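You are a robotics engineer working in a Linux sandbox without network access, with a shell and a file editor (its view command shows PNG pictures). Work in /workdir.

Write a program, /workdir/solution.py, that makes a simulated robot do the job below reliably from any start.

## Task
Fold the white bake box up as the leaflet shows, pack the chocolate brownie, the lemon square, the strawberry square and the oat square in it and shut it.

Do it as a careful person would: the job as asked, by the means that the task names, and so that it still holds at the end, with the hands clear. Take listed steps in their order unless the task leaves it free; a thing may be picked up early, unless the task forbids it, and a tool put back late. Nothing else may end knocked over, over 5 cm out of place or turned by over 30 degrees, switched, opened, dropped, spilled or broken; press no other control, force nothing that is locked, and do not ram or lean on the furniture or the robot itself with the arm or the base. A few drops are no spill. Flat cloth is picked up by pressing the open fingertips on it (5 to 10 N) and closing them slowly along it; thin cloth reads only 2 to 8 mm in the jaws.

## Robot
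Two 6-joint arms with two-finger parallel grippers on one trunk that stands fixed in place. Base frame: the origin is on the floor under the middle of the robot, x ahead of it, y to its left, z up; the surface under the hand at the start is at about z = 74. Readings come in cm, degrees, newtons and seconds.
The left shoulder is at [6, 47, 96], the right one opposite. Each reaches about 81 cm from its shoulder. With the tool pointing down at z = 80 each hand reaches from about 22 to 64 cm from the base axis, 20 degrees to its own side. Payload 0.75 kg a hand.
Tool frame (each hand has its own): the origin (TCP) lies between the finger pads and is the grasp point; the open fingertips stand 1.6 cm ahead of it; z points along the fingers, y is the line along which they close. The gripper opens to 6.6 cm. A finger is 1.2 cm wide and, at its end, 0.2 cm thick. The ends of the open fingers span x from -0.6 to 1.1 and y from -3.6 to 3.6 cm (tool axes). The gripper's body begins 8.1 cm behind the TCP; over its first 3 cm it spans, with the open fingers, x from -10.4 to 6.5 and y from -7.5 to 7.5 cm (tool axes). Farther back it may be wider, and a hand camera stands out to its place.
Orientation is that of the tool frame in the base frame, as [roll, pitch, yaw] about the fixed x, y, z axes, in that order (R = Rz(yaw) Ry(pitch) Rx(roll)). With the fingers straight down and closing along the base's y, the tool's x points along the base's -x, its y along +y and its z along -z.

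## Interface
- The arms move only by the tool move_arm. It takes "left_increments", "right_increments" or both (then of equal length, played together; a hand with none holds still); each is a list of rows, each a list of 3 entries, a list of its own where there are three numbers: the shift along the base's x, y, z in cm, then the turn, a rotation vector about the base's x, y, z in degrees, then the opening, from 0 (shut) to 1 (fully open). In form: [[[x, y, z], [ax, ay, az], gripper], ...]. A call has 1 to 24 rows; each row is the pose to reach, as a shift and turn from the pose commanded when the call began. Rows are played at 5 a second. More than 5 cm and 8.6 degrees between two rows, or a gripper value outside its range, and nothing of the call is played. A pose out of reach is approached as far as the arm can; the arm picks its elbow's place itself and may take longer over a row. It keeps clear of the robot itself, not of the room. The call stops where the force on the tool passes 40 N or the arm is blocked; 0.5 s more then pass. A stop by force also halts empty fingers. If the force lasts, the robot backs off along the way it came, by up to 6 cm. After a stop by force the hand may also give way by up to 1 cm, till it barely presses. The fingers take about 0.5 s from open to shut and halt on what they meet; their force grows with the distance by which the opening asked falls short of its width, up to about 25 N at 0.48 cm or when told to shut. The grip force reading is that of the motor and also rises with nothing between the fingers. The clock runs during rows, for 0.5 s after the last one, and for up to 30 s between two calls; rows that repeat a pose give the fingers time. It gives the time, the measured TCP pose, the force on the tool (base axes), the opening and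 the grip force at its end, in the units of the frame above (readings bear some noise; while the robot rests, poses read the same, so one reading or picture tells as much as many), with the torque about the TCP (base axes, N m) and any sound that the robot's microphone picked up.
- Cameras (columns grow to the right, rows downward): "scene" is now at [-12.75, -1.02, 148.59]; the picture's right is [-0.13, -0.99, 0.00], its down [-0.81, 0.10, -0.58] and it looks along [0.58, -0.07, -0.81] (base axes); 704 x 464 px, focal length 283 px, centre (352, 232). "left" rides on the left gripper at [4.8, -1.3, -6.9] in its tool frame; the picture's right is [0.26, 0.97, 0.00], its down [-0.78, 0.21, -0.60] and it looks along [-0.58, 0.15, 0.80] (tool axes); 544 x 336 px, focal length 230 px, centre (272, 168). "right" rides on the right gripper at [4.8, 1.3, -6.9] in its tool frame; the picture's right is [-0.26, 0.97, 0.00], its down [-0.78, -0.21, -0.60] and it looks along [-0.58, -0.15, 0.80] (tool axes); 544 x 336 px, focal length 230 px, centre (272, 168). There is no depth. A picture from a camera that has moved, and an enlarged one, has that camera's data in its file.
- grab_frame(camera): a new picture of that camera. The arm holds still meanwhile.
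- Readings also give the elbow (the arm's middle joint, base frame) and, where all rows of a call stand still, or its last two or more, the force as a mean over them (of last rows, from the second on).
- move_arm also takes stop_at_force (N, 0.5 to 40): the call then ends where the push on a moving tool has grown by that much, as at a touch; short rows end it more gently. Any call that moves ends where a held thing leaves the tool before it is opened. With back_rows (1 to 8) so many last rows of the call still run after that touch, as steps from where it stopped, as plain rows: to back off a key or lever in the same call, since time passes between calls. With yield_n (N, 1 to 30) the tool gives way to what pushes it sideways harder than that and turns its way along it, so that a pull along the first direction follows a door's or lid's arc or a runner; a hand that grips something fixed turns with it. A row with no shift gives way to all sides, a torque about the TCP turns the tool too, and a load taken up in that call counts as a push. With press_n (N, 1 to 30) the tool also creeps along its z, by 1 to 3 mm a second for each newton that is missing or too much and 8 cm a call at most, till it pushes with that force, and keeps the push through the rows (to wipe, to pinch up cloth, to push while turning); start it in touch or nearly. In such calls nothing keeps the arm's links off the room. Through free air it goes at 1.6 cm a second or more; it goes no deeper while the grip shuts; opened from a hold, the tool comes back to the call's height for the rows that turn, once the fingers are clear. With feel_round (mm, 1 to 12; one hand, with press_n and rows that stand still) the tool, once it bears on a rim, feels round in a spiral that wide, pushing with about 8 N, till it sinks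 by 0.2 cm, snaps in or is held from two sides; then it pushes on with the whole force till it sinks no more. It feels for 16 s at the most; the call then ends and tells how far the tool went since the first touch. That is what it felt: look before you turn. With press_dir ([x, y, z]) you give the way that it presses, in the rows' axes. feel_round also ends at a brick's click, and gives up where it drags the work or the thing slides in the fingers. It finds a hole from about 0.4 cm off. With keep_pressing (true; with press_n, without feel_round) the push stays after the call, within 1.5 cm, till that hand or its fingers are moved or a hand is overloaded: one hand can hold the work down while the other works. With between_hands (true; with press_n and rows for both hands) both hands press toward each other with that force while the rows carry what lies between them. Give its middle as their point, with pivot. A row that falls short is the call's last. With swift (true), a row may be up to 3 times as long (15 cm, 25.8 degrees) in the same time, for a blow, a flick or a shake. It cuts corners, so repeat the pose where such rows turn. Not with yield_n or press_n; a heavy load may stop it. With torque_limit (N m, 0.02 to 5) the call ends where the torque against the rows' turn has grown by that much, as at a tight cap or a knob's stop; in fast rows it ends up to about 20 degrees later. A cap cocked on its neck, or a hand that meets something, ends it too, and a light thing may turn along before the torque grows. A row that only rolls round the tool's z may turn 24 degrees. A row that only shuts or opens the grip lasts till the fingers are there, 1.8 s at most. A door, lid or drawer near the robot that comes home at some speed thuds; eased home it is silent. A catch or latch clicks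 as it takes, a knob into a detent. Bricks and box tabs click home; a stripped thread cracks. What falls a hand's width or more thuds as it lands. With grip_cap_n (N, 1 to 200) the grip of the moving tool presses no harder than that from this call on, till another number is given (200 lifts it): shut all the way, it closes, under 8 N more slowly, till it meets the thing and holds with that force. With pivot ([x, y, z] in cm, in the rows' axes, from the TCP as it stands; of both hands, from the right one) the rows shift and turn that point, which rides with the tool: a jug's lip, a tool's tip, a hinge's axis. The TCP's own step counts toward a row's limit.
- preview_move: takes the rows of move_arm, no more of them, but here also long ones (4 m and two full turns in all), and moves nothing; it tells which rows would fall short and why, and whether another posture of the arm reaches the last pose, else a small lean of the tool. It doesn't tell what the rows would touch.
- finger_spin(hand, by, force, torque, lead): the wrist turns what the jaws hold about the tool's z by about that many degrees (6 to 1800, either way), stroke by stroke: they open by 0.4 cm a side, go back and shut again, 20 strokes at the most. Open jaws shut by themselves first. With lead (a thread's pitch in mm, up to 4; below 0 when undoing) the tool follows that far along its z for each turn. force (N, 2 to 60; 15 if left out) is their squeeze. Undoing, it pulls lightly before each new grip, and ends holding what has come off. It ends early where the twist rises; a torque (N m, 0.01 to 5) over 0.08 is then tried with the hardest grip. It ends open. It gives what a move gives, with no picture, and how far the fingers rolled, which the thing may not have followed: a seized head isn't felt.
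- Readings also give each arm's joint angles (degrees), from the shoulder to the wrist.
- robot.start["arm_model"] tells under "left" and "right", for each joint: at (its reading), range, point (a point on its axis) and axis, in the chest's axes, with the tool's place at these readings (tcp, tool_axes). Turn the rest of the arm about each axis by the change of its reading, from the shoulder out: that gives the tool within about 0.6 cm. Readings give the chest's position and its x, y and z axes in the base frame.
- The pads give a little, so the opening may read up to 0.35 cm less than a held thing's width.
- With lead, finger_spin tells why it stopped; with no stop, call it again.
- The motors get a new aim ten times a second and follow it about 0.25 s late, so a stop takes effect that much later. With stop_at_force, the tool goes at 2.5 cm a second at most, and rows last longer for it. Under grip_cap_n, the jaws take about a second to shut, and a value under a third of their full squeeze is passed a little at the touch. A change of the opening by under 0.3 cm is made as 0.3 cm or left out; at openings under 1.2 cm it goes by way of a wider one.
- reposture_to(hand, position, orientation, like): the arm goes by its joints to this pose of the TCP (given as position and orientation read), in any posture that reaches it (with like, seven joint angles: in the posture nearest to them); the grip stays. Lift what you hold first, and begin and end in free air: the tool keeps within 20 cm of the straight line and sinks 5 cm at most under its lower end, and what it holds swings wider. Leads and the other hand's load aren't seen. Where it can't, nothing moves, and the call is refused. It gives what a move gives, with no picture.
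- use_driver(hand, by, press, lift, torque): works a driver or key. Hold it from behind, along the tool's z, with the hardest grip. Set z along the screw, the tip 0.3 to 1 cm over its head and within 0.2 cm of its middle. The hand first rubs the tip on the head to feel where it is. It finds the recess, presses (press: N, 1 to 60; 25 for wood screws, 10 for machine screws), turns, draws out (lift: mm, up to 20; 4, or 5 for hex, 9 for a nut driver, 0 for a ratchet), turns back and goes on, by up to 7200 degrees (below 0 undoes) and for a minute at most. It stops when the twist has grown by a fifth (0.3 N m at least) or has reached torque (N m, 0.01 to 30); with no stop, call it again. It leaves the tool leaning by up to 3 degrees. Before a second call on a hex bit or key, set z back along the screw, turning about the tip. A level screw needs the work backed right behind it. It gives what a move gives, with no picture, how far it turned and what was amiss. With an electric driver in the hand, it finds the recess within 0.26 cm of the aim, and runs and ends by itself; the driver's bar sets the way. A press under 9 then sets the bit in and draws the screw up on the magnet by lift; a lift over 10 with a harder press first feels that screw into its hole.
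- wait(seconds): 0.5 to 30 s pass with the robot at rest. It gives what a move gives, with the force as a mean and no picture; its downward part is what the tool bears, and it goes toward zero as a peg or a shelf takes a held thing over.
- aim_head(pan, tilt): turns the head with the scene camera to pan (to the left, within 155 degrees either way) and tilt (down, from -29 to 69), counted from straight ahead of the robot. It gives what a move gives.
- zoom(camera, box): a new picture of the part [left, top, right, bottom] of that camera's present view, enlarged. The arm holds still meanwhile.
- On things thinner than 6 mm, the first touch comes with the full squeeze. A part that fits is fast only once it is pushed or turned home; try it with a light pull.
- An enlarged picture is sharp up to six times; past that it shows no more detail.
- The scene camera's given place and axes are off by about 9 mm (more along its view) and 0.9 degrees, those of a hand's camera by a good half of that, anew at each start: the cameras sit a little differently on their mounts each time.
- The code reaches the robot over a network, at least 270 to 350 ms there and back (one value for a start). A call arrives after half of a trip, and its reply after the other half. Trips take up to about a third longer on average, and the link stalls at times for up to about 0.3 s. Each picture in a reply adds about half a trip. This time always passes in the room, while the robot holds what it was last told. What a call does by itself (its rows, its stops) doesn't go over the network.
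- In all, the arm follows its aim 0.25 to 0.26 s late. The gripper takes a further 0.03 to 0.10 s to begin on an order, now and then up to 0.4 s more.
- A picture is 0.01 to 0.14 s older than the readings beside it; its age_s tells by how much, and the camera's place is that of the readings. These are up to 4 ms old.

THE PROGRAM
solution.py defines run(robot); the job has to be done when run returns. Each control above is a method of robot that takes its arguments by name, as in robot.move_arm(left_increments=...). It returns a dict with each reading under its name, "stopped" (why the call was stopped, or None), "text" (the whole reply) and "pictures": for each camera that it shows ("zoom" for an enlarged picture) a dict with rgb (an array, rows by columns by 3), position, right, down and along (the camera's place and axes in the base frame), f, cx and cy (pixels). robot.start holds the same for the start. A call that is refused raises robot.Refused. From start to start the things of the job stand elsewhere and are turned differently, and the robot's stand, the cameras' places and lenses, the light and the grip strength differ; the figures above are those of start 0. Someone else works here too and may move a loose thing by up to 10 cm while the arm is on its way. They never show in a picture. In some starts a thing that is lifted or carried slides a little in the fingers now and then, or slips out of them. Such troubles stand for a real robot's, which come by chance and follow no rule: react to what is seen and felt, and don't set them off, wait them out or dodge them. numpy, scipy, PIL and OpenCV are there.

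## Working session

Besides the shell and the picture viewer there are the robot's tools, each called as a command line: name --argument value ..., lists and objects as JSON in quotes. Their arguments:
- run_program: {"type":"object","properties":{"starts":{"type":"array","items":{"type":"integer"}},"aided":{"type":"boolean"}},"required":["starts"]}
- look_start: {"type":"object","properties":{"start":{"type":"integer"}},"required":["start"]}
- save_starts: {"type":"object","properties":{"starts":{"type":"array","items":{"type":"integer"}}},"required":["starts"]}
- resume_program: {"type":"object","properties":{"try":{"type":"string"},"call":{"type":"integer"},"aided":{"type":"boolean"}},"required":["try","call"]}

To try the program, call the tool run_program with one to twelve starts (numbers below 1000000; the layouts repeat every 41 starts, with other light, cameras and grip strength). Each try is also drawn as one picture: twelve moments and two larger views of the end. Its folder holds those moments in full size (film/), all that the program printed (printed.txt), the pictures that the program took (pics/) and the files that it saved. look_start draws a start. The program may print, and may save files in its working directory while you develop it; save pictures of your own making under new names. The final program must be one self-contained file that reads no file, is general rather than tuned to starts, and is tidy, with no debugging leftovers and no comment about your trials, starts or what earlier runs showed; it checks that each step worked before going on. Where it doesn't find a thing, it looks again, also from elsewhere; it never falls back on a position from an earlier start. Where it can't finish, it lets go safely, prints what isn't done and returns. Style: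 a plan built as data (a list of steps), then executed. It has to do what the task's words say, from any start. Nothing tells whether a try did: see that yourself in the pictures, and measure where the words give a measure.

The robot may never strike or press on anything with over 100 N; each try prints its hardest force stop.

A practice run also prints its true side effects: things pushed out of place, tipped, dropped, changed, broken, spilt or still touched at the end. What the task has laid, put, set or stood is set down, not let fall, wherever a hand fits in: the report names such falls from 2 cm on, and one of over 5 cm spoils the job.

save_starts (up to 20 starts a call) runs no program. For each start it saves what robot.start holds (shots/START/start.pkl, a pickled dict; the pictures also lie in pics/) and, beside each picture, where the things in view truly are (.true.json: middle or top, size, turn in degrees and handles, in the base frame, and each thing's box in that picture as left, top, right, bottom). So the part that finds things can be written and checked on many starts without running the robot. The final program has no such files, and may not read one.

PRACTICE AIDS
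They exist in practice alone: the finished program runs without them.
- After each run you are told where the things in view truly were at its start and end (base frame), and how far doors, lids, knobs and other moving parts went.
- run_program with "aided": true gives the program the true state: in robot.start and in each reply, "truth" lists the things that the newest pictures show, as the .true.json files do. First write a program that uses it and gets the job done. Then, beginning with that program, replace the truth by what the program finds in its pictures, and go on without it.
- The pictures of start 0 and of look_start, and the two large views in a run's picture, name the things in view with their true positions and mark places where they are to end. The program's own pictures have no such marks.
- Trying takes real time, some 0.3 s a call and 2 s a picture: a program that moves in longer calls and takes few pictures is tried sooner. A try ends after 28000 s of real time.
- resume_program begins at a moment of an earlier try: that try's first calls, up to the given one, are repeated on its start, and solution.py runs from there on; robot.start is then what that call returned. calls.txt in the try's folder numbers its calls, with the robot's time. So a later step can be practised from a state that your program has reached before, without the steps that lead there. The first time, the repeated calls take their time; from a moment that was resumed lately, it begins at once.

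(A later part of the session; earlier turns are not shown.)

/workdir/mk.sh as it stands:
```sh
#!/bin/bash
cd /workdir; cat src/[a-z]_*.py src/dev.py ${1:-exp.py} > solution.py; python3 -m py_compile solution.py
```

```bash
cd /workdir; cat src/a_base.py src/b_box.py
```

```text
"""Fold the white bake box, pack the four cakes in it and shut it.

Lengths are in cm, forces in N, joint values and rotation vectors in radians,
all other angles in degrees.
"""
from contextlib import suppress
from dataclasses import dataclass, field, replace

import cv2
import numpy as np
from scipy.spatial.transform import Rotation

TABLE = 74.0
UP = np.array([0.0, 0.0, 1.0])


class Trouble(Exception):
    """A step has not worked."""


# --------------------------------------------------------------------------
# Rotations
# --------------------------------------------------------------------------

def unit(v):
    return v / (np.linalg.norm(v, axis=-1, keepdims=True) + 1e-12)


def rotation(vector):
    return Rotation.from_rotvec(vector).as_matrix()


def rotation_vector(R):
    return Rotation.from_matrix(R).as_rotvec()


def turn(axis, degrees):
    return rotation(unit(np.asarray(axis, float)) * np.radians(degrees))


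def angle_between(A, B):
    return np.degrees(np.linalg.norm(rotation_vector(A @ B.T)))


def about_y(a):
    c, s = np.cos(a), np.sin(a)
    return np.array([[c, 0, s], [0, 1, 0], [-s, 0, c]])


def about_z(a):
    c, s = np.cos(a), np.sin(a)
    return np.array([[c, -s, 0], [s, c, 0], [0, 0, 1]])


def heading(degrees):
    return about_z(np.radians(degrees))[:, 0]


def bearing(v):
    return np.degrees(np.arctan2(v[1], v[0]))


def pointing_down(closing):
    """The tool's axes with the fingers straight down and closing along a level direction."""
    return np.column_stack([np.cross(UP, closing), closing, -UP])


def leaning(toward, degrees):
    """The turn that carries the wrist over toward a level direction."""
    return turn(np.cross(UP, toward), degrees)


# --------------------------------------------------------------------------
# The arms
# --------------------------------------------------------------------------

SIDE = {"left": 1, "right": -1}
UPPER_ARM, ELBOW_OFFSET, FOREARM, HAND = 30.585, np.radians(11.23), 30.0, 19.97
JOINT_LOW = np.radians([-175, -104, 2, -175, -105, -175])
JOINT_HIGH = np.radians([175, 70, 178, 175, 126, 175])
FULL_GAP = 6.6


def shoulder(hand):
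    return np.array([6.0, 47.0 * SIDE[hand], 96.0])


def chain(hand, q):
    """The TCP, the tool's axes, and each joint's axis and a point on it."""
    s, root = SIDE[hand], shoulder(hand)
    waist = about_z(-s * q[0])
    elbow = root + waist @ about_y(q[1] + ELBOW_OFFSET)[:, 2] * UPPER_ARM
    forearm = waist @ about_y(q[1] + q[2])
    wrist = elbow + forearm[:, 2] * FOREARM
    rolled = forearm @ about_z(-s * q[3])
    R = rolled @ about_y(q[4]) @ about_z(-s * q[5])
    axes = np.array([-s * UP, waist[:, 1], waist[:, 1], -s * forearm[:, 2], rolled[:, 1], -s * R[:, 2]])
    return wrist + R[:, 2] * HAND, R, axes, np.array([root, root, elbow, wrist, wrist, wrist])


def forward(hand, q):
    return chain(hand, q)[:2]


def inverse(hand, p, R, near=np.array([0, 0, 0, 0, 1.5, 0])):
    """The joint values for a tool pose, with the elbow up and the wrist nearest to a posture."""
    s, d = SIDE[hand], p - R[:, 2] * HAND - shoulder(hand)
    span = np.clip(np.linalg.norm(d), 1.0, UPPER_ARM + FOREARM - 1e-3)
    slope = np.arctan2(np.hypot(d[0], d[1]), d[2])
    q1 = -s * np.arctan2(d[1], d[0])
    q2 = slope - np.arccos((UPPER_ARM ** 2 + span ** 2 - FOREARM ** 2) / (2 * UPPER_ARM * span)) - ELBOW_OFFSET
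    q3 = slope + np.arccos((FOREARM ** 2 + span ** 2 - UPPER_ARM ** 2) / (2 * FOREARM * span)) - q2
    M = (about_z(-s * q1) @ about_y(q2 + q3)).T @ R
    bend, roll, spin = np.arccos(np.clip(M[2, 2], -1, 1)), np.arctan2(M[1, 2], M[0, 2]), np.arctan2(M[2, 1], -M[2, 0])
    wrists = np.array([[-s * roll, bend, -s * spin], [-s * (roll + np.pi), -bend, -s * (spin + np.pi)]])
    change = (wrists - near[3:] + np.pi) % (2 * np.pi) - np.pi
    return np.r_[q1, q2, q3, near[3:] + change[np.argmin(np.abs(change).sum(1))]]


def gravity_torques(hand, q):
    """What the links' weight puts on each joint, in N m."""
    tcp, _, axes, points = chain(hand, q)
    root, elbow, wrist = points[1:4]
    links = [(0.79, root + 0.7 * (elbow - root), 2), (0.32, elbow + 0.35 * (wrist - elbow), 3),
             (0.41, elbow + 0.83 * (wrist - elbow), 4), (0.115, wrist + 0.23 * (tcp - wrist), 5),
             (0.6, wrist + 0.65 * (tcp - wrist), 6)]
    torques = np.zeros(6)
    for mass, middle, joints in links:
        torques[:joints] -= 0.0981 * mass * np.cross(axes, middle - points)[:joints, 2]
    return torques


def fingertip(side, width):
    """A fingertip (side -1 or 1), or the point between them (0), in the tool's frame."""
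    return np.array([0.25, side * width / 2, 1.6])


def hand_spheres(hand, width):
    """Balls (x, y, z, radius) that fill the gripper above its fingers, in the tool's frame."""
    balls = [(0, y, -9.8, 2.5) for y in (-5.4, -2.7, 0, 2.7, 5.4)]
    balls += [(0.2, s * (width / 2 + 1.3), -5.6, 2.4) for s in (-1, 1)]
    balls += [(0, 0, -13, 4), (0, 0, -16.5, 3.6), (0, 0, -20, 3.8), (-7.8, 0, -10.6, 3.2), (-4.2, 0, -12.5, 2.4),
              (5.0, -1.3 * SIDE[hand], -7.4, 1.8)]
    return np.array(balls, float)


def finger_spheres(width):
    return np.array([(0.25, s * (width / 2 + 0.5 * r), z, r) for s in (-1, 1)
                     for z, r in ((1.0, 0.6), (-0.2, 1.0), (-1.7, 1.5), (-3.4, 2.0))])


def arm_spheres(hand, q, width):
    """Balls that fill a whole arm, in the base frame; the fingers' eight come first."""
    tcp, R, _, points = chain(hand, q)
    balls = np.vstack([finger_spheres(width), hand_spheres(hand, width)])
    balls[:, :3] = balls[:, :3] @ R.T + tcp
    links = [np.c_[np.linspace(a, b, 8), np.full(8, r)] for a, b, r in ((*points[2:4], 4.0), (*points[1:3], 5.0))]
    return np.vstack([balls, *links])


# --------------------------------------------------------------------------
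# The box: x runs across it, y from its front to the lid, the origin lies
# under the middle of its floor
# --------------------------------------------------------------------------

CARD = 0.3


@dataclass
class Panel:
    """A part of the flat blank."""
    parent: str     # the panel that it hangs on
    crease: tuple   # the middle of that crease
    out: tuple      # the way from the crease to the panel's far edge
    outline: list
    cut: list       # which sides of the outline are cut edges

    def __post_init__(self):
        self.crease, self.out = np.array([*self.crease, 0.0]), np.array([*self.out, 0.0])
        self.outline = np.array(self.outline, float)
        self.axis = np.cross(self.out, UP)
        self.length = ((self.outline - self.crease[:2]) @ self.out[:2]).max()
        self.hull = cv2.convexHull(np.float32(self.outline))[:, 0].astype(float)

    def beyond(self, points):
        """How far points of the panel's plane lie outside it; less than zero inside."""
        out = unit(np.roll(self.hull, -1, 0) - self.hull)[:, ::-1] * [1, -1]
        return ((points[:, None, :2] - self.hull) * out).sum(2).max(1)


def blank_panels():
    def whole(half):
        return half + [(-x, y) for x, y in half[::-1]]

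    inner = [(7.9, -14.25), (7.65, -18.9), (6.2, -18.9), (6.0, -19.2), (3.0, -19.2), (2.8, -18.9)]
    panels = {
        "floor": Panel(None, (0, 0), (0, 1), whole([(8.15, -8.65), (8.15, 8.65)]), []),
        "front wall": Panel("floor", (0, -8.65), (0, -1), whole([(8.3, -8.65), (8.3, -13.55)]), [0, 2]),
        "wall top": Panel("front wall", (0, -13.55), (0, -1), whole([(7.9, -13.55), (7.9, -14.25)]), []),
        "inner wall": Panel("wall top", (0, -14.25), (0, -1), whole(inner), [0, 1, 3, 5, 7, 9, 10]),
        "back wall": Panel("floor", (0, 8.65), (0, 1), whole([(8.15, 8.65), (8.15, 13.65)]), [0, 2]),
        "lid": Panel("back wall", (0, 13.65), (0, 1), whole([(7.75, 13.65), (7.75, 29.95)]), []),
        "lid flap": Panel("lid", (0, 29.95), (0, 1), whole([(7.25, 29.95), (6.05, 34.05)]), [0, 1, 2]),
    }
    side = [(8.15, -8.4), (13, -8.4), (13, 8.4), (8.15, 8.4)]
    front_ear = [(8.5, -8.4), (8.5, -14.25), (11.9, -14.25), (12.85, -12.2), (12.85, -8.4)]
    back_ear = [(8.5, 8.4), (8.5, 14.1), (11.9, 14.1), (12.85, 12.1), (12.85, 8.4)]
    wing = [(7.75, 14.3), (8.6, 14.4), (9.3, 14.9), (10.3, 15.9), (11.8, 18.8), (11.8, 27.7), (7.75, 29.3)]
    for name, s in (("left", -1), ("right", 1)):
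        flip = np.array([s, 1])
        panels[f"{name} side"] = Panel("floor", (8.15 * s, 0), (s, 0), side * flip, [1])
        panels[f"{name} front ear"] = Panel(f"{name} side", (10.7 * s, -8.4), (0, -1), front_ear * flip, [0, 1, 2, 3])
        panels[f"{name} back ear"] = Panel(f"{name} side", (10.7 * s, 8.4), (0, 1), back_ear * flip, [0, 1, 2, 3])
        panels[f"{name} lid wing"] = Panel("lid", (7.75 * s, 23.2), (s, 0), wing * flip, [2, 3, 4, 5])
    return panels


def cut_edge_points(spacing=0.35):
    """Points along the blank's cut edges and slots: place, outward direction and panel number."""
    points = []
    for number, panel in enumerate(PANELS.values()):
        for k in panel.cut:
            a, b = panel.outline[k], panel.outline[(k + 1) % len(panel.outline)]
            length = np.linalg.norm(b - a)
            out = np.array([b[1] - a[1], a[0] - b[0]]) / length
            out *= np.sign(out @ (a - panel.outline.mean(0)))
            for u in np.linspace(0.2, length - 0.2, max(2, int(length / spacing))):
                points.append((*(a + (b - a) * u / length), 0, *out, 0, number))
    for x in np.arange(3.0, 6.1, spacing):
        points += [(s * x, y, 0, 0, out, 0, 0) for s in (-1, 1) for y, out in ((-7.7, -1), (-8.15, 1))]
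    points = np.array(points)
    return points[:, :3], points[:, 3:6], points[:, 6].astype(int)


def lineage(name):
    return [name] + lineage(PANELS[name].parent) if name else []


PANELS = blank_panels()
NUMBER = {name: k for k, name in enumerate(PANELS)}
CARRIES = np.array([[other in lineage(name) for other in PANELS] for name in PANELS])
EDGE_POINT, EDGE_OUT, EDGE_PANEL = cut_edge_points()


def panel_frames(folds):
    """Each panel's turn and shift from the flat blank's mid-plane into the box's frame."""
    R, t = np.tile(np.eye(3), (len(PANELS), 1, 1)), np.tile(UP * CARD / 2, (len(PANELS), 1))
    bends = rotation(np.array([p.axis for p in PANELS.values()]) * np.radians(folds)[:, None])
    for k, panel in enumerate(PANELS.values()):
        if panel.parent:
            j = NUMBER[panel.parent]
            R[k], t[k] = R[j] @ bends[k], t[j] + R[j] @ (panel.crease - bends[k] @ panel.crease)
    return R, t


def hidden_by_panels(points, owners, eye, frames):
    hidden = np.zeros(len(points), bool)
    for k, (panel, R, t) in enumerate(zip(PANELS.values(), *frames)):
        a, b = (eye - t) @ R, (points - t) @ R
        crossing = np.flatnonzero((a[2] * b[:, 2] < 0) & (owners != k))
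        at = a[:2] + (b[crossing, :2] - a[:2]) * (a[2] / (a[2] - b[crossing, 2]))[:, None]
        hidden[crossing] |= panel.beyond(at) < 0
    return hidden
```

```bash
cd /workdir; cat src/c_sight.py
```

```text
# --------------------------------------------------------------------------
# Seeing the box
# --------------------------------------------------------------------------

FINGER_HULL = [(1.7, (-0.6, 0.9), (-0.1, 0.3)), (-3.8, (-1.9, 2.2), (-0.2, 2.3)), (-6.0, (-2.5, 2.6), (-1.0, 3.6))]


def sample(image, uv):
    if not uv.size:
        return np.zeros(uv.shape[:-1] + image.shape[2:], image.dtype)
    rows = np.float32(uv).reshape(len(uv), -1, 2)
    values = cv2.remap(image, rows[..., 0], rows[..., 1], cv2.INTER_LINEAR, borderMode=cv2.BORDER_REPLICATE)
    return values.reshape(uv.shape[:-1] + image.shape[2:])


class Shot:
    """A picture, with its camera and with the arms as they stood."""

    def __init__(self, picture, hand, arms):
        self.hand, self.rgb = hand, picture["rgb"]
        self.f, self.centre = picture["f"], np.array([picture["cx"], picture["cy"]]) - 0.5
        self.R = Rotation.from_matrix(np.transpose([picture["right"], picture["down"], picture["along"]])).as_matrix()
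        self.p = np.array(picture["position"], float)
        self.arms = {name: (arm.q_read, arm.width) for name, arm in arms.items()}
        grey = cv2.GaussianBlur(self.rgb.astype(np.float32).mean(2), (0, 0), 0.8)
        self.grey = grey / np.float32(np.percentile(grey, 95))
        self.blocked = np.zeros(grey.shape, np.uint8)
        if hand:
            tcp, R = forward(hand, arms[hand].q_read)
            self.R, self.p = R.T @ self.R, (self.p - tcp) @ R

    def pixels(self, seen):
        """Where points that are given in the camera's frame lie in the picture."""
        return seen[..., :2] / np.maximum(seen[..., 2:], 0.5) * self.f + self.centre

    def rays(self, every):
        """The directions of a grid of pixels in the camera's frame."""
        v, u = np.mgrid[:self.grey.shape[0]:every, :self.grey.shape[1]:every] + (every - 1) / 2
        return unit(np.dstack([u - self.centre[0], v - self.centre[1], np.full(u.shape, self.f)]))

    def clear(self, uv):
        inside = (uv > 2).all(-1) & (uv < np.array(self.grey.shape[::-1]) - 3).all(-1)
        return inside & (sample(self.blocked, uv) == 0)


class Sight:
    """One estimate, with its uncertainty, of the arms' and cameras' errors and of the box's place and folds.

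    Each arm has six joint offsets and a turn and shift of its camera; the scene camera has a turn and shift.
    """
    PART = {"left": slice(0, 12), "right": slice(12, 24), "scene": slice(24, 30), "place": slice(30, 33),
            "folds": slice(33, 33 + len(PANELS))}
    SHAKE = np.array([0.002] * 3 + [0.04] * 3)

    def __init__(self):
        arm = np.r_[np.radians([1, 1, 1, 3, 2, 3]), [0.006] * 3, [0.4] * 3]
        spread = np.r_[arm, arm, [0.012] * 3, [0.8] * 3, 2, 2, 3, [0.01] * len(PANELS)]
        self.x, self.P = np.zeros(len(spread)), np.diag(spread ** 2)

    def offsets(self, hand):
        return self.x[self.PART[hand]][:6]

    @property
    def place(self):
        return self.x[self.PART["place"]].copy()

    @property
    def folds(self):
        return self.x[self.PART["folds"]].copy()

    def fold(self, name):
        return self.folds[NUMBER[name]]

    def forget(self, index, value, spread):
        self.x[index] = value
        self.P[index], self.P[:, index] = 0, 0
        self.P[index, index] = np.square(spread)

    def expect_place(self, place, spread):
        self.forget(np.r_[self.PART["place"]], place, [spread, spread, 2.5 * spread])

    def expect_fold(self, name, angle, spread):
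        self.forget(self.PART["folds"].start + NUMBER[name], angle, spread)

    def camera(self, shot, x=None):
        """The true axes and place of a shot's camera in the base frame."""
        x = self.x if x is None else x
        error = x[self.PART[shot.hand or "scene"]]
        if not shot.hand:
            return rotation(error[:3]) @ shot.R, shot.p + error[3:]
        tcp, R = forward(shot.hand, shot.arms[shot.hand][0] + error[:6])
        return R @ rotation(error[6:9]) @ shot.R, tcp + R @ (shot.p + error[9:])

    def eye(self, shot, x):
        """The same in the box's frame."""
        (R, p), place = self.camera(shot, x), x[self.PART["place"]]
        box = about_z(np.radians(place[2]))
        return box.T @ R, (p - [*place[:2], TABLE]) @ box

    def eye_slopes(self, shot, x):
        """How the camera's turn, its shift and the folds follow each entry of the estimate."""
        R, p = self.eye(shot, x)
        slopes = np.zeros((6 + len(PANELS), len(x)))
        slopes[6:, self.PART["folds"]] = np.eye(len(PANELS))
        for k in np.r_[self.PART[shot.hand or "scene"], self.PART["place"]]:
            moved, shifted = self.eye(shot, x + 1e-4 * np.eye(len(x))[k])
            slopes[:6, k] = np.r_[(R.T @ moved)[[2, 0, 1], [1, 2, 0]], shifted - p] / 1e-4
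        return slopes

    def block_arms(self, shot):
        """Mark the parts of the picture that the robot covers."""
        R, p = self.camera(shot)
        shot.blocked[:] = 0
        for hand, (q, width) in shot.arms.items():
            q = q + self.offsets(hand)
            if hand == shot.hand:
                tcp, axes = forward(hand, q)
                for s in (-1, 1):
                    rings = [[(x, s * (y + width / 2), z) for x in xs for y in ys] for z, xs, ys in FINGER_HULL]
                    for a, b in zip(rings, rings[1:]):
                        seen = (np.linspace(a, b, 6).reshape(-1, 3) @ axes.T + tcp - p) @ R
                        cv2.fillConvexPoly(shot.blocked, cv2.convexHull(np.int32(shot.pixels(seen))), 1)
                continue
            balls = arm_spheres(hand, q, width)
            seen = (balls[:, :3] - p) @ R
            tangent = np.sqrt(np.maximum((seen ** 2).sum(1) - (balls[:, 3] + 0.7) ** 2, 0))
            shot.blocked |= cv2.resize(np.uint8((shot.rays(4) @ seen.T > tangent).any(2)), shot.grey.shape[::-1])
        shot.blocked = cv2.dilate(shot.blocked, np.ones((11, 11), np.uint8))

    @staticmethod
    def outline(shot, R, p, folds):
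        """The cut edges as the camera sees them: points, pixels, outward normals there, and which are in view."""
        frames = panel_frames(folds)
        turns, shifts = frames[0][EDGE_PANEL], frames[1][EDGE_PANEL]
        face = np.sign(((p - shifts) * turns[:, :, 2]).sum(1))
        points = np.einsum("nij,nj->ni", turns, EDGE_POINT + np.outer(face, UP * CARD / 2)) + shifts
        out = np.einsum("nij,nj->ni", turns, EDGE_OUT)
        seen = (points - p) @ R
        uv = shot.pixels(seen)
        normal = unit((shot.pixels(seen + 0.05 * np.cross(out, turns[:, :, 2]) @ R) - uv)[:, ::-1] * [1, -1])
        normal *= np.sign((normal * (shot.pixels(seen + 0.05 * out @ R) - uv)).sum(1))[:, None]
        return points, uv, normal, (seen[:, 2] > 2) & ~hidden_by_panels(points, EDGE_PANEL, p, frames)

    def rough_fit(self, shot, x):
        """The likeliest of many guesses at where the camera stands to the box."""
        R, p = self.eye(shot, x)
        points, _, normal, shown = self.outline(shot, R, p, x[self.PART["folds"]])
        points, normal, slopes = points[shown], normal[shown], self.eye_slopes(shot, x)[:6]
        spread = slopes @ self.P @ slopes.T + np.diag(self.SHAKE ** 2)
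        root, random = np.linalg.cholesky(spread), np.random.default_rng(0)
        pixels_per_cm = shot.f / np.median(np.linalg.norm(points - p, axis=1))
        best = np.zeros(6)
        for scale, blur in ((1.2, 0.5), (0.4, 0.3), (0.15, 0.15)):
            soft = cv2.GaussianBlur(np.minimum(shot.grey, 0.7), (0, 0), max(1.5, blur * pixels_per_cm))
            slope = np.dstack([cv2.Sobel(soft, -1, 1, 0), cv2.Sobel(soft, -1, 0, 1)])
            draws = np.vstack([best, best + scale * random.standard_normal((700, 6))])
            moves = draws @ root.T
            uv = shot.pixels((points - p - moves[:, None, 3:]) @ (R @ rotation(moves[:, :3])))
            score = (np.maximum(-(sample(slope, uv) * normal).sum(-1), 0) * shot.clear(uv)).sum(1)
            best = draws[np.argmax(score * (1 - 0.004 * (draws ** 2).sum(1)))]
        return x + self.P @ slopes.T @ np.linalg.solve(spread, root @ best)

    def match(self, shot, x, reach):
        """Pair edge points with the steps from light to dark that lie within reach (pixels) of them."""
        _, uv, normal, shown = self.outline(shot, *self.eye(shot, x), x[self.PART["folds"]])
        which = np.flatnonzero(shown & shot.clear(uv))
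        uv, normal, steps = uv[which], normal[which], np.arange(-reach - 1, reach + 1.1, 0.5)
        profile = sample(shot.grey, uv[:, None] + steps[:, None] * normal[:, None])
        drop, steps = profile[:, :-4] - profile[:, 4:], steps[2:-2]
        k = np.clip(np.argmax(drop * np.exp(-0.5 * (steps / reach) ** 2), 1), 1, len(steps) - 2)
        a, b, c = (drop[np.arange(len(k)), k + i] for i in (-1, 0, 1))
        offset = steps[k] + 0.5 * np.clip((a - c) / (2 * (a - 2 * b + c) - 1e-9), -1, 1)
        return which, uv + offset[:, None] * normal, normal, np.clip(b / 0.15, 0, 1) ** 2

    def equations(self, shot, x, matched, reach):
        """The normal equations of one shot's matches, and each match's weight."""
        which, targets, normal, strength = matched
        (R, p), folds = self.eye(shot, x), x[self.PART["folds"]]
        points, (turns, shifts) = self.outline(shot, R, p, folds)[0][which], panel_frames(folds)
        seen = (points - p) @ R
        miss = ((shot.pixels(seen) - targets) * normal).sum(1)
        pull = shot.f / seen[:, 2:] * np.c_[normal, -(normal * seen[:, :2]).sum(1) / seen[:, 2]]
        axes = np.einsum("kij,kj->ki", turns, [panel.axis for panel in PANELS.values()])
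        creases = np.einsum("kij,kj->ki", turns, [panel.crease for panel in PANELS.values()]) + shifts
        swing = np.radians(np.cross(axes, points[:, None] - creases)) * CARRIES[EDGE_PANEL[which], :, None]
        J = np.c_[np.cross(pull, seen), -pull @ R.T, np.einsum("ni,nki->nk", pull @ R.T, swing)]
        noise = np.hypot(0.8, 0.04 * np.linalg.norm(pull, axis=1))
        weight = strength / (1 + (miss / (noise * reach / 4)) ** 2) ** 2
        A, b = J.T @ (J * (weight / noise ** 2)[:, None]), J.T @ (weight * miss / noise ** 2)
        shake = self.SHAKE * (1 if shot.hand else 0.05)
        loss = A[:, :6] @ np.linalg.inv(A[:6, :6] + np.diag(shake ** -2))
        slopes = self.eye_slopes(shot, x)
        return slopes.T @ (A - loss @ A[:6]) @ slopes, slopes.T @ (b - loss @ b[:6]), weight

    def refine(self, shots, x):
        """The estimate that best fits the shots and what is known, its uncertainty, and the last shot's weights."""
        known = np.linalg.inv(self.P)
        for reach in (10, 7, 5, 4, 4):
            matches = [self.match(shot, x, reach) for shot in shots]
            for _ in range(2):
                parts = [self.equations(shot, x, m, reach) for shot, m in zip(shots, matches)]
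                total = known + sum(part[0] for part in parts)
                x = x - np.linalg.solve(total, known @ (x - self.x) + sum(part[1] for part in parts))
        return x, np.linalg.inv(total), parts[-1][2]

    def see(self, shot):
        """Take a shot in, if the box is found in it."""
        self.block_arms(shot)
        x, P, weight = self.refine([shot], self.rough_fit(shot, self.x))
        shot.found = (weight > 0.3).sum(), len(weight)
        if (weight > 0.3).sum() < max(25, 0.5 * len(weight)):
            return False
        self.x, self.P = x, (P + P.T) / 2
        return True

    def top_view(self, shot, height, scale, x_range=(10, 90), y_range=(-70, 90)):
        """The picture laid onto a level plane, rows along the base's x, and each pixel's place."""
        R, p = self.camera(shot)
        x, y = np.meshgrid(np.arange(*x_range, 1 / scale), np.arange(*y_range, 1 / scale), indexing="ij")
        places = np.dstack([x, y, np.full(x.shape, height)])
        uv = shot.pixels((places - p) @ R)
        return sample(shot.rgb, uv).astype(np.float32), shot.clear(uv), places

    def search(self, shot):
        """Find the flat blank anywhere on the table by its light shape on dark ground."""
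        self.block_arms(shot)
        rgb, clear, places = self.top_view(shot, TABLE + CARD, 2)
        grey = rgb.min(2)
        light = np.float32(np.clip(3.5 * grey / np.percentile(grey[clear], 97) - 1.75, -0.5, 0.5) * clear)
        best = (-np.inf, None)
        for yaw in range(-90, 91, 2):
            shape = np.zeros((161, 161), np.uint8)
            for panel in PANELS.values():
                corners = panel.outline @ about_z(np.radians(yaw))[:2, :2].T * 2 + 80
                cv2.fillPoly(shape, [np.int32(np.round(corners[:, ::-1]))], 1)
            rim = cv2.dilate(shape, np.ones((9, 9), np.uint8)) - shape
            score = cv2.filter2D(light, -1, np.float32(shape / shape.sum() - rim / rim.sum()),
                                 borderType=cv2.BORDER_CONSTANT)
            at = np.unravel_index(np.argmax(score), score.shape)
            if score[at] > best[0]:
                best = (score[at], (*places[at][:2], yaw))
        self.expect_place(best[1], 1.0)
```

```bash
cd /workdir; cat src/d_rig.py src/e_work.py
```

```text
# --------------------------------------------------------------------------
# Moving the arms
# --------------------------------------------------------------------------

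STIFFNESS = np.array([155, 286, 450, 68, 76, 40])        # of the joints, N m per radian
FRICTION = np.array([0.14, 0.3, 0.47, 0.2, 0.22, 0.13])  # how far they lag, degrees


@dataclass
class Pose:
    """Where a fingertip (side -1 or 1) or the point between the two (0) is to be."""
    tip: np.ndarray
    R: np.ndarray
    gap: float = FULL_GAP   # the opening that is asked for
    side: int = 0
    width: float = None     # the opening to expect, where the fingers meet something
    push: np.ndarray = field(default_factory=lambda: np.zeros(3))

    @property
    def opening(self):
        return self.gap if self.width is None else self.width

    @property
    def tcp(self):
        return self.tip - self.R @ fingertip(self.side, self.opening)

    def but(self, **changes):
        return replace(self, **changes)

    def shifted(self, by):
        return replace(self, tip=self.tip + by)

    def toward(self, goal, share):
        """The pose that share of the way to the goal; the goal's fingertip goes straight."""
        def blend(a, b):
            return a + (b - a) * share

        start = self.tcp + self.R @ fingertip(goal.side, self.opening)
        gap = blend(self.gap, goal.gap) if self.gap and goal.gap else goal.gap
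        return Pose(blend(start, goal.tip), rotation(rotation_vector(goal.R @ self.R.T) * share) @ self.R, gap,
                    goal.side, blend(self.opening, goal.opening), blend(self.push, goal.push))


class Arm:
    """One arm's readings and commands. Commands lead the wanted pose by what the joints lag and sag."""

    def __init__(self, hand, sight, reply):
        self.hand, self.sight = hand, sight
        self.direction, self.trim = np.zeros(6), np.zeros((2, 6))
        self.read(reply)
        self.anchor(FULL_GAP)

    def read(self, reply):
        R = Rotation.from_euler("xyz", reply[f"{self.hand}_orientation"], degrees=True).as_matrix()
        joints = np.radians(np.delete(reply[f"{self.hand}_joint angles"], 2))
        self.q_read = inverse(self.hand, np.array(reply[f"{self.hand}_position"]), R, joints)
        self.width, self.grip = reply[f"{self.hand}_width"], reply[f"{self.hand}_gripper_force"]
        self.force = np.array(reply[f"{self.hand}_ft_force"])

    @property
    def q(self):
        return self.q_read + self.sight.offsets(self.hand)

    def now(self, side=0):
        tcp, R = forward(self.hand, self.q)
        return Pose(tcp + R @ fingertip(side, self.width), R, self.width, side)

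    def anchor(self, gap):
        """Start anew from where the arm stands, when its last command is not known."""
        self.wanted, self.q_wanted, self.adrift = self.now().but(gap=gap, width=self.width), self.q, True
        self.command = forward(self.hand, self.q_read)

    def command_for(self, pose):
        """The TCP pose to command next in order to come to a pose."""
        q = inverse(self.hand, pose.tcp, pose.R, self.q_wanted)
        reversal = 0.005 if pose.push.any() else 0.0005
        self.direction = np.clip(self.direction + (q - self.q_wanted) / reversal, -1, 1)
        self.wanted, self.q_wanted = pose, q
        weight, (_, _, axes, points) = gravity_torques(self.hand, q), chain(self.hand, q)
        load = np.cross(axes, (pose.tip - points) / 100) @ pose.push
        lag = np.radians(FRICTION + [0, 0.13 * abs(weight - load)[1], 0, 0, 0, 0]) + self.trim[0]
        lag *= np.interp(np.linalg.norm(pose.push), [0, 12], [1, 0.35])
        lead = lag * self.direction + self.trim[1] + (load - weight) / STIFFNESS
        return forward(self.hand, q - self.sight.offsets(self.hand) + lead)

    def learn(self, q_before):
        """After a move through free air, correct the lead by a part of what was missed."""
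        moved = abs(self.q - q_before) > np.radians(1.0)
        self.trim += 0.15 * moved * np.clip(self.q_wanted - self.q, -0.01, 0.01) * [self.direction, np.ones(6)]

    def side_force(self):
        """The force across the fingers, told from how far the wrist is bent out of its command."""
        q, (tcp, R, axes, points) = self.q_read, chain(self.hand, self.q)
        bent = inverse(self.hand, *self.command, q) - q - np.radians(FRICTION) * self.direction - self.trim[1]
        torques = STIFFNESS * bent + gravity_torques(self.hand, self.q)
        levers = np.cross(axes, (tcp + R @ fingertip(0, 0) - points) / 100)
        return -np.linalg.solve([levers[3], levers[4], R[:, 2]], [torques[3], torques[4], 0])


class Rig:
    """The robot's controls, in true coordinates."""

    def __init__(self, robot):
        self.robot, self.sight, self.reply = robot, Sight(), robot.start
        self.arms = {hand: Arm(hand, self.sight, robot.start) for hand in SIDE}

    def take(self, reply):
        self.reply = reply
        for arm in self.arms.values():
            arm.read(reply)
        return reply

    def shot(self, hand=None):
        camera = hand or "scene"
        return Shot(self.robot.grab_frame(camera=camera)["pictures"][camera], hand, self.arms)

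    def close_up(self, overview, points):
        """An enlarged scene picture that shows these points."""
        R, p = self.sight.camera(overview)
        uv, size = overview.pixels((points - p) @ R), np.array(overview.grey.shape[::-1])
        half = size * min(0.5, max(((uv.max(0) - uv.min(0)) / 2 + 6) / size))
        middle = np.clip((uv.max(0) + uv.min(0)) / 2, half, size - half)
        reply = self.robot.zoom(camera="scene", box=[*(middle - half), *(middle + half)])
        return Shot(reply["pictures"]["zoom"], None, self.arms)

    def settle(self, hand):
        """Make an arm's commanded pose known again. It has to be in free air."""
        arm = self.arms[hand]
        if arm.adrift:
            p, R = forward(hand, arm.q_read)
            angles = Rotation.from_matrix(R).as_euler("xyz", degrees=True)
            self.take(self.robot.reposture_to(hand=hand, position=list(p), orientation=list(angles),
                                              like=self.reply[f"{hand}_joint angles"]))
            arm.anchor(arm.wanted.gap)
            arm.command, arm.adrift = (p, R), False

    def move(self, paths, step=2.5, spin=6.0, jaw=3.0, hold=1, free=False, **options):
        """Take one or both hands through lists of poses.

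        A row shifts by at most step, turns by at most spin and changes the opening by at most jaw.
        """
        arms = [self.arms[hand] for hand in paths]
        before, rows = [arm.q for arm in arms], [[(*arm.command, None) for arm in arms]]
        for goals in zip(*paths.values()):
            starts = [arm.wanted for arm in arms]
            count = max(max(np.linalg.norm(a.tcp - b.tcp) / step, angle_between(a.R, b.R) / spin,
                            abs(a.opening - b.opening) / jaw, np.linalg.norm(a.push - b.push) / 8, 0.1)
                        for a, b in zip(starts, goals))
            for share in np.linspace(0, 1, int(np.ceil(count)) + 1)[1:]:
                poses = [a.toward(b, share) for a, b in zip(starts, goals)]
                rows += self.split(rows[-1], [(*arm.command_for(pose), pose.gap) for arm, pose in zip(arms, poses)])
            for arm, goal in zip(arms, goals):
                arm.wanted = goal
        rows = rows[1:] + rows[-1:] * hold
        for first in range(0, len(rows), 24):
            self.play(arms, rows[first:first + 24], options)
        if free:
            for arm, q in zip(arms, before):
                arm.learn(q)

    @staticmethod
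    def split(last, row):
        """Rows that lead on to the given one within the limits of a row."""
        count = int(np.ceil(max(max(np.linalg.norm(b[0] - a[0]) / 4.9, angle_between(a[1], b[1]) / 8.4, 0.1)
                                for a, b in zip(last, row))))
        return [[(a[0] + (b[0] - a[0]) * u, rotation(rotation_vector(b[1] @ a[1].T) * u) @ a[1], b[2])
                 for a, b in zip(last, row)] for u in np.linspace(0, 1, count + 1)[1:]]

    def play(self, arms, rows, options):
        increments = {}
        for arm, own in zip(arms, zip(*rows)):
            p0, R0 = arm.command
            increments[f"{arm.hand}_increments"] = [
                [list(p - p0), list(np.degrees(rotation_vector(R @ R0.T))), float(np.clip(gap / FULL_GAP, 0, 1))]
                for p, R, gap in own]
            arm.command = own[-1][:2]
        reply = self.take(self.robot.move_arm(**increments, **options))
        if reply["stopped"] or "as far as" in reply["text"]:
            for arm, (_, _, gap) in zip(arms, rows[-1]):
                arm.anchor(gap)
                arm.adrift = "is now the measured one" not in reply["text"]
            raise Trouble(f"a move ended early ({reply['stopped'] or 'out of reach'})")


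# --------------------------------------------------------------------------
# The bench
# --------------------------------------------------------------------------

PLATFORM_FRONT, PLATFORM_TOP = 16.5, 83.3
REST = {hand: Pose(np.array([24.0, 58.0 * s, 101.0]), pointing_down(heading(90 + 32 * s)), FULL_GAP)
        for hand, s in SIDE.items()}


def posture(hand, pose):
    """The joint values for a pose, with the hand not flipped over."""
    q = inverse(hand, pose.tcp, pose.R, np.array([0, 0, 0, 0, 1.5, 0]))
    if q[4] < 0:
        q[3:] = (np.array([q[3] + np.pi, -q[4], q[5] + np.pi]) + np.pi) % (2 * np.pi) - np.pi
    return q


def slack(hand, pose):
    """How far (degrees) the arm stays from its joints' ends and from a straight wrist in a pose."""
    q = posture(hand, pose)
    if np.linalg.norm(forward(hand, q)[0] - pose.tcp) > 0.05:
        return -30.0
    return np.degrees(min(*(q - JOINT_LOW), *(JOINT_HIGH - q), q[2] - 0.4, q[4] - 0.25, 2.0 - abs(q[3])))


class Bench:
    def __init__(self, robot):
        self.rig = Rig(robot)
        self.sight, self.arms = self.rig.sight, self.rig.arms
        self.overview = None

    # ---- the box's frame

    def axes(self):
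        return about_z(np.radians(self.sight.place[2]))

    def at(self, x, y, z=0.0):
        return np.array([*self.sight.place[:2], TABLE]) + self.axes() @ [x, y, z]

    def way(self, x, y):
        return self.axes() @ [x, y, 0.0]

    def on(self, name, point, folds={}):
        """A point of a panel (given on the flat blank) and the panel's axes, as it stands or with other folds."""
        angles = [folds.get(other, self.sight.fold(other)) for other in PANELS]
        R, t = (part[NUMBER[name]] for part in panel_frames(angles))
        return self.at(*(R @ point + t)), self.axes() @ R

    def corners(self):
        return np.array([self.at(*(R @ [*corner, 0] + t)) for panel, R, t in
                         zip(PANELS.values(), *panel_frames(self.sight.folds)) for corner in panel.hull])

    def clearance(self, hand, pose, but=()):
        """How far the gripper's body stays from the box in a pose, leaving some panels aside."""
        balls = hand_spheres(hand, pose.opening)
        middles, gaps = (balls[:, :3] @ pose.R.T + pose.tcp - self.at(0, 0)) @ self.axes(), []
        for (name, panel), R, t in zip(PANELS.items(), *panel_frames(self.sight.folds)):
            if not set(lineage(name)) & set(but):
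                local = (middles - t) @ R
                gaps.append(np.hypot(np.maximum(panel.beyond(local), 0), local[:, 2]) - balls[:, 3])
        return np.min(gaps) - CARD / 2

    # ---- moving

    def move(self, hand, *poses, **options):
        self.rig.move({hand: poses}, **options)

    def travel(self, hand, goal, height=None):
        """Go up, over by the joints and down to a pose."""
        arm, height = self.arms[hand], height or self.corners()[:, 2].max() - TABLE + 3
        start = arm.wanted.but(push=np.zeros(3))
        top = max(TABLE + height, min(start.tip[2], goal.tip[2]))
        start, over = (pose.shifted(UP * max(0.0, top - pose.tip[2])) for pose in (start, goal))
        if arm.adrift:
            self.move(hand, start)
            self.rig.settle(hand)
        a, b = inverse(hand, start.tcp, start.R, arm.q_wanted), posture(hand, over)
        path = []
        for share in np.linspace(0, 1, int(np.degrees(abs(b - a).max()) / 6) + 2):
            tcp, R = forward(hand, a + (b - a) * share)
            tip = tcp + R @ fingertip(0, 0)
            tip[2] = max(tip[2], min(top, start.tip[2], over.tip[2]))
            path.append(Pose(tip, R, goal.gap if share > 0.3 else start.gap))
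        self.move(hand, *path, goal, step=4.5, spin=8.0, hold=2, free=True)

    # ---- looking

    def look(self, hand=None):
        shot = self.rig.shot(hand) if hand else self.rig.close_up(self.overview, self.corners())
        self.last_shot = shot
        return self.sight.see(shot)

    def find_box(self):
        self.rig.take(self.rig.robot.aim_head(pan=0, tilt=52))
        for hand in SIDE:
            self.travel(hand, REST[hand], 24)
        self.overview = self.rig.shot()
        self.sight.search(self.overview)
        if not self.look():
            raise Trouble("the box was not found")

    def viewpoints(self, hand, count):
        """Varied poses from which a hand's camera sees much of the blank's outline."""
        lens = Shot(self.rig.robot.start["pictures"][hand], hand, {h: Arm(h, self.sight, self.rig.robot.start) for h in SIDE})
        edges = np.array([self.at(*point) for point in EDGE_POINT])
        random, poses = np.random.default_rng(1), []
        for _ in range(4000):
            R = leaning(heading(random.uniform(0, 360)), random.uniform(0, 35)) @ pointing_down(heading(random.uniform(0, 360)))
            pose = Pose(np.array([random.uniform(24, 48), random.uniform(-25, 55), TABLE + random.uniform(7, 17)]), R)
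            seen = ((edges - pose.tcp) @ R - lens.p) @ lens.R
            uv = lens.pixels(seen)
            shown = (uv > 10).all(1) & (uv < [534, 115]).all(1) & (seen[:, 2] < 40)
            if shown.sum() < 110 or slack(hand, pose) < 6:
                continue
            balls = arm_spheres(hand, posture(hand, pose), FULL_GAP)
            if (balls[:, 0] + balls[:, 3]).max() < 54 and (balls[:21, 0] - balls[:21, 3]).min() > PLATFORM_FRONT + 2:
                poses.append(pose)
        joints = np.array([posture(hand, pose) for pose in poses]) * [3, 2, 2, 1.5, 1.5, 1]
        chosen = [0]
        while len(chosen) < min(count, len(poses)):
            chosen.append(np.argmax(np.linalg.norm(joints[:, None] - joints[chosen], axis=2).min(1)))
        return [poses[k] for k in sorted(chosen, key=lambda k: joints[k, 5])]

    def calibrate(self):
        """Learn the arms' and cameras' errors from views of the flat blank."""
        shots, fresh = [self.last_shot], Sight()
        fresh.expect_place(self.sight.place, 2.0)
        for hand in SIDE:
            for pose in self.viewpoints(hand, 10):
                self.travel(hand, pose, 12)
                if self.look(hand):
                    shots.append(self.last_shot)
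            self.travel(hand, REST[hand], 24)
        self.sight.x, self.sight.P, _ = fresh.refine(shots, self.sight.x)
```

```bash
cd /workdir; cat src/f_fold.py src/dev.py exp.py
```

```text
# --------------------------------------------------------------------------
# Folding
# --------------------------------------------------------------------------

def best_closing(hand, along, poses_for):
    """Of the two ways round that the fingers can close along a line, the one that suits the arm."""
    return max((along, -along), key=lambda c: min(slack(hand, pose) for pose in poses_for(c)))


def sine(degrees):
    return np.sin(np.radians(degrees))


def cosine(degrees):
    return np.cos(np.radians(degrees))


@dataclass
class Lever:
    """One finger stands on the box a little inside a crease; the other bears on the panel beyond it.

    While the hand rolls over the standing finger, the panel's edge clings to the other one's pad.
    Once the panel stands steeply enough to the pad, it slides, and closing the fingers folds it on.
    """
    middle: np.ndarray    # of the crease
    out: np.ndarray
    length: float
    start: float
    inset: float
    side: int = 1         # which finger stands
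    SLIDES = 50

    def clinging(self, roll):
        rise = sine(self.start) + self.inset / self.length * sine(roll)
        return max(self.start, roll + np.degrees(np.arcsin(min(sine(self.SLIDES + 5), rise))))

    def farthest(self, roll):
        if self.clinging(roll) - roll < self.SLIDES:
            return self.clinging(roll)
        return roll + np.degrees(np.arccos(max(-1.0, (0.45 - self.inset * cosine(roll)) / self.length)))

    def width(self, roll, angle):
        """The opening that holds the panel at an angle."""
        if angle - roll < 90:
            return self.inset * cosine(roll) + self.length * cosine(angle - roll) + CARD / 2 * sine(angle - roll)
        return (self.inset * sine(angle) + CARD / 2) / sine(angle - roll)

    def pose(self, roll, angle=None, press=0.0):
        """The hand at a roll, open or holding the panel at an angle."""
        tip = self.middle - self.out * self.inset + UP * (CARD / 2 + 0.2 * sine(max(roll, 0)))
        pose = Pose(tip, leaning(-self.out, roll) @ pointing_down(-self.side * self.out), side=self.side, push=-press * UP)
        if angle is None:
            return pose
        width = min(FULL_GAP, self.width(roll, angle))
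        return pose.but(width=width, gap=width - 0.8 * (angle - roll < self.SLIDES))


def lever_for(bench, crease, edge_panel, edge, side=1):
    panel = PANELS[crease]
    middle, out = bench.at(*panel.crease[:2], CARD / 2), bench.way(*panel.out[:2])
    chord = bench.on(edge_panel, edge)[0] - middle
    reach, rise = chord @ out, chord[2]
    inset = min(4.6, FULL_GAP - 0.45 - max(reach, 0) - 0.04 * rise)
    return Lever(middle, out, np.hypot(reach, rise), bearing([reach, rise]), inset, side)


def widest_roll(bench, hand, lever, crease, goal):
    """How far the hand can roll before the arm runs out of reach or the gripper meets the box."""
    for roll in range(42, 20, -2):
        poses = [lever.pose(0), lever.pose(roll / 2), lever.pose(roll, min(goal, lever.farthest(roll)))]
        if min(slack(hand, pose) for pose in poses) > 3 and bench.clearance(hand, poses[-1], [crease]) > 0.3:
            break
    return roll


def stroke(bench, hand, crease, edge_panel, edge, goal):
    """Lever a panel toward an angle, and return the angle that it was taken to."""
    arm = bench.arms[hand]
    lever = max((lever_for(bench, crease, edge_panel, edge, side) for side in (-1, 1)),
                key=lambda option: min(slack(hand, option.pose(roll)) for roll in (0, 15, 30)))
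    bench.travel(hand, lever.pose(0).shifted(UP * 7))
    bench.check(hand)
    lever = lever_for(bench, crease, edge_panel, edge, lever.side)
    roll, first = widest_roll(bench, hand, lever, crease, goal), min(0.0, 0.15 * lever.start - 3)
    reached, wanted = min(goal, lever.farthest(roll)), np.interp(lever.start, [10, 45], [27, 20])
    stand = lever.pose(first)
    bench.move(hand, stand.shifted(UP * 1.5), stand.shifted(UP * 0.1), lever.pose(first, press=wanted + 3), step=0.9, hold=2)
    miss = (arm.now(lever.side).tip - stand.tip) * [1, 1, 0]
    lever.inset -= miss @ lever.out
    lever.middle += miss - lever.out * (miss @ lever.out)

    def press():
        return np.clip(-arm.wanted.push[2] + 0.7 * (wanted - arm.force[2]), wanted, wanted + 14)

    def rolled(rolls):
        return [lever.pose(r, min(reached, lever.clinging(r)), press()) for r in rolls]

    with suppress(Trouble):
        bench.move(hand, lever.pose(first, lever.start, press()), jaw=0.4, hold=4, grip_cap_n=13)
        state(bench, f'{AB(crease)} pinch {lever.start:.0f} d{lever.inset:.1f} r{roll}', hand)
        bench.move(hand, *rolled([6]), spin=4, hold=0, grip_cap_n=9)
        bench.move(hand, *rolled(np.linspace(6, roll, 5)[1:]), spin=4.6, jaw=0.4)
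        if reached > lever.clinging(roll):
            state(bench, ' rolled', hand)
            bench.move(hand, lever.pose(roll, reached, press()), jaw=0.35, hold=3, grip_cap_n=20)
    state(bench, f' to {reached:.0f} w{lever.width(roll, reached):.2f}', hand)
    loose = lever.pose(roll - 6, press=12).but(gap=min(FULL_GAP, max(arm.width + 0.6, lever.width(roll, 110))))
    bench.move(hand, loose, lever.pose(4, press=8), lever.pose(4).shifted(UP * 0.6), lever.pose(0).shifted(UP * 7), jaw=0.6)
    return reached

import pickle, builtins, os
np.set_printoptions(precision=2,suppress=True,linewidth=170)
_log=open('log.txt','w')
def log(*a,**k): builtins.print(*a,**k,file=_log,flush=True)
class Spy:
    def __init__(s,robot,n=0): s.r=robot; s.n=n; s.start=robot.start; s.Refused=robot.Refused; s.truth={}; s.note(robot.start)
    def note(s,r):
        for t in r.get('truth',[]): s.truth[t['name'].replace('white bake box','').strip() or 'box']=t
    def __getattr__(s,k):
        def f(**a):
            r=getattr(s.r,k)(**a); s.n+=k!='preview_move'; s.note(r)
            ex=[l for l in r['text'].split('\n') if not l.startswith(('time','left_','right_','chest','head','left joints','right joints'))]
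            if ex and k not in('grab_frame','zoom'): log('  !!',s.n,' '.join(ex)[:200])
            return r
        return f
AB=lambda k:''.join(w[0] for w in k.split()) if k!='lid' else k
def tangles(B): return {k:t['now'] for k,t in B.rig.robot.truth.items() if 'now' in t}
def state(B,tag='',h=None):
    T=B.rig.robot.truth; b=T.get('box'); s=''
    if h:
        a=B.arms[h]; n=a.now(a.wanted.side); RB=B.axes()
        f=lambda v,p:','.join('%.*f'%(p,x) for x in v); s='tip %s e %s w%.2f g%.0f F%s'%(f((n.tip-B.at(0,0))@RB,1),f((n.tcp-a.wanted.tcp)@RB,1),a.width,a.grip,f(np.array(B.rig.reply[h+'_ft_force'])@RB,0))
    if b: s+=' box %s%s'%(','.join('%.1f'%x for x in np.r_[b['centre'][:2],b['yaw']]-B.sight.place),' z%.1f t%d'%(b['centre'][2],b['tilt']) if b['tilt'] or b['centre'][2]>74.25 else '')
    now={AB(k):round(v) for k,v in tangles(B).items()}; old=getattr(B,'_old',{}); B._old=now
    log(B.rig.robot.n,tag,s,' '.join('%s=%d'%(k,v) for k,v in now.items() if v!=old.get(k,0)))
def cheat(B,place=False):
    for k,v in tangles(B).items(): B.sight.expect_fold(k,v,.3)
def save(B,name):
    r=B.rig.robot; B.rig.robot=None; rep=B.rig.reply; B.rig.reply={k:v for k,v in rep.items() if k!='pictures'}
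    D=dict(B={k:v for k,v in vars(B).items() if k not in('rig','sight','arms','overview','last_shot') and not callable(v)},sight=vars(B.sight),arms={h:{k:(vars(v) if k=='wanted' else v) for k,v in vars(a).items() if k!='sight'} for h,a in B.arms.items()},overview=vars(B.overview),n=r.n,truth=r.truth)
    pickle.dump(D,open(name+'.pkl','wb')); B.rig.robot=r; log('SAVED',name,'call',r.n)
def jt(B,h):
    a=B.arms[h]; tcp,R,ax,pt=chain(h,a.q_read); r=B.rig.reply
    return -(np.cross(ax,(tcp-pt)/100)@r[h+'_ft_force']+ax@r[h+'_torque'])
def restore(B,path):
    D=pickle.load(open('/workdir/runs/'+path+'.pkl','rb')); vars(B).update(D['B']); vars(B.sight).update(D['sight'])
    for h,a in D['arms'].items(): 
        if a['trim'].shape[0]==3: t=a['trim']; a['trim']=np.array([t[2]-t[0],t[2]+t[0]])/2; a['direction']=a['direction']*1.
        a.pop('side_force',0); vars(B.arms[h]).update(a); B.arms[h].wanted=Pose(**a['wanted'])
    B.overview=Shot.__new__(Shot); vars(B.overview).update(D['overview']); B.rig.robot.n=D['n']; B.rig.robot.truth={**D['truth'],**B.rig.robot.truth}
def observe(B,tip,toward,lean=35,h='right'):
    R=leaning(-toward,lean)@pointing_down(np.cross(UP,toward)*1.0)
    if (R[:,0]@toward)>0: R=leaning(-toward,lean)@pointing_down(-np.cross(UP,toward))
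    B.travel(h,Pose(np.array(tip,float),R),14)
def peek(B,name,target,size=5,h='right'):
    L=vars(Spy).get('L') or {}; Spy.L=L
    if h and h not in L: L[h]=B.rig.shot(h)
    lens=L[h] if h else B.overview
    if h: lens.arms={k:(a.q_read,a.width) for k,a in B.arms.items()}
    R,p=B.sight.camera(lens); s=(target-p)@R; uv=lens.pixels(s); W,H=lens.grey.shape[::-1]; hw=min(W/2,size*lens.f/s[2]); half=np.array([hw,hw*H/W]); uv=np.clip(uv,half,[W,H]-half)
    im=B.rig.robot.zoom(camera=h or 'scene',box=[*(uv-half),*(uv+half)])['pictures']['zoom']['rgb'].copy()
    cv2.putText(im,name,(4,22),0,.8,(0,255,0),2); B._pk=getattr(B,'_pk',0)+1; cv2.imwrite('pk%02d.png'%B._pk,im[...,::-1])
def keep(B,tag,h=None):
    shot=B.rig.shot(h) if h else B.rig.close_up(B.overview,B.corners())
    os.makedirs('keep',exist_ok=True)
    pickle.dump(dict(shot={k:v for k,v in vars(shot).items() if k not in('grey','blocked')},x=B.sight.x,P=B.sight.P,truth=B.rig.robot.truth),open('keep/%03d_%s_%s.pkl'%(B.rig.robot.n,tag,h),'wb'))
def sync(B,s=.7): cheat(B); B.sight.expect_place(B.sight.place,s)
def run(robot):
    B=Bench(Spy(robot))
    try: main(B)
    except Exception:
        import traceback; log(' | '.join(l.strip()[-90:] for l in traceback.format_exc().split('\n') if 'File' in l or not l.startswith(' '))[-500:])
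        if os.getcwd()=='/tmp/mock': raise
        state(B,'crash')
JR=[]
_play=Rig.play
def _p(s,arms,rows,o):
    try: _play(s,arms,rows,o)
    finally:
        for a in arms:
            tcp,R,ax,pt=chain(a.hand,a.q_read); r=s.reply; h=a.hand
            JR.append(dict(n=s.robot.n,h=h,q=a.q_read,qc=inverse(h,*a.command,a.q_read),t=-(np.cross(ax,(tcp-pt)/100)@r[h+'_ft_force']+ax@r[h+'_torque']),d=a.direction,push=a.wanted.push,g=gravity_torques(h,a.q),trim=a.trim.copy()))
        pickle.dump(JR,open('jr.pkl','wb'))
Rig.play=_p
def _check(B,h):
    shot=B.rig.shot(h); os.makedirs('keep',exist_ok=True)
    pickle.dump(dict(shot={k:v for k,v in vars(shot).items() if k not in('grey','blocked')},x=B.sight.x.copy(),P=B.sight.P.copy(),truth=dict(B.rig.robot.truth)),open('keep/%03d_%s.pkl'%(B.rig.robot.n,h),'wb'))
    cheat(B); b=B.rig.robot.truth.get('box')
    if b and hasattr(B,'gauge'): B.sight.expect_place(np.r_[b['centre'][:2],b['yaw']]+B.gauge,.15)
    else: B.sight.expect_place(B.sight.place,.6)
    ok=B.sight.see(shot)
    if not ok: log('  look failed',shot.found)
Bench.check=_check
def gauge(B):
    b=B.rig.robot.truth.get('box'); B.gauge=(B.sight.place-np.r_[b['centre'][:2],b['yaw']])*[1,1,0] if b else np.zeros(3)
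def crease(B,h,name,ep,edge,target,tries=7):
    for k in range(tries):
        r=stroke(B,h,name,ep,np.array([*edge,0.]),(target+7)/.59)
        B.check(h); a=lever_for(B,name,ep,np.array([*edge,0.])).start; state(B,' rest %.0f'%a)
        if os.getcwd()=='/tmp/mock': B.sight.expect_fold(name,.59*r-7,.1); a=.59*r-7
        if a>target-4: break
def main(B):
    restore(B,'017_start8/cal'); gauge(B); h='left'
    crease(B,h,'left side','left side',(-13,0),88)
    crease(B,h,'right side','right side',(13,0),88)
    save(B,'sides')
```

```bash
cd /workdir; sed -i 's/if reached > lever.clinging(roll):/if reached > lever.clinging(roll) + 1:/' src/f_fold.py; ./mk.sh; cat last.sh
```

```text
#!/bin/bash
d=$(ls -dt /workdir/runs/* | head -1); echo $d; cat $d/log.txt; tail -5 $d/printed.txt
```

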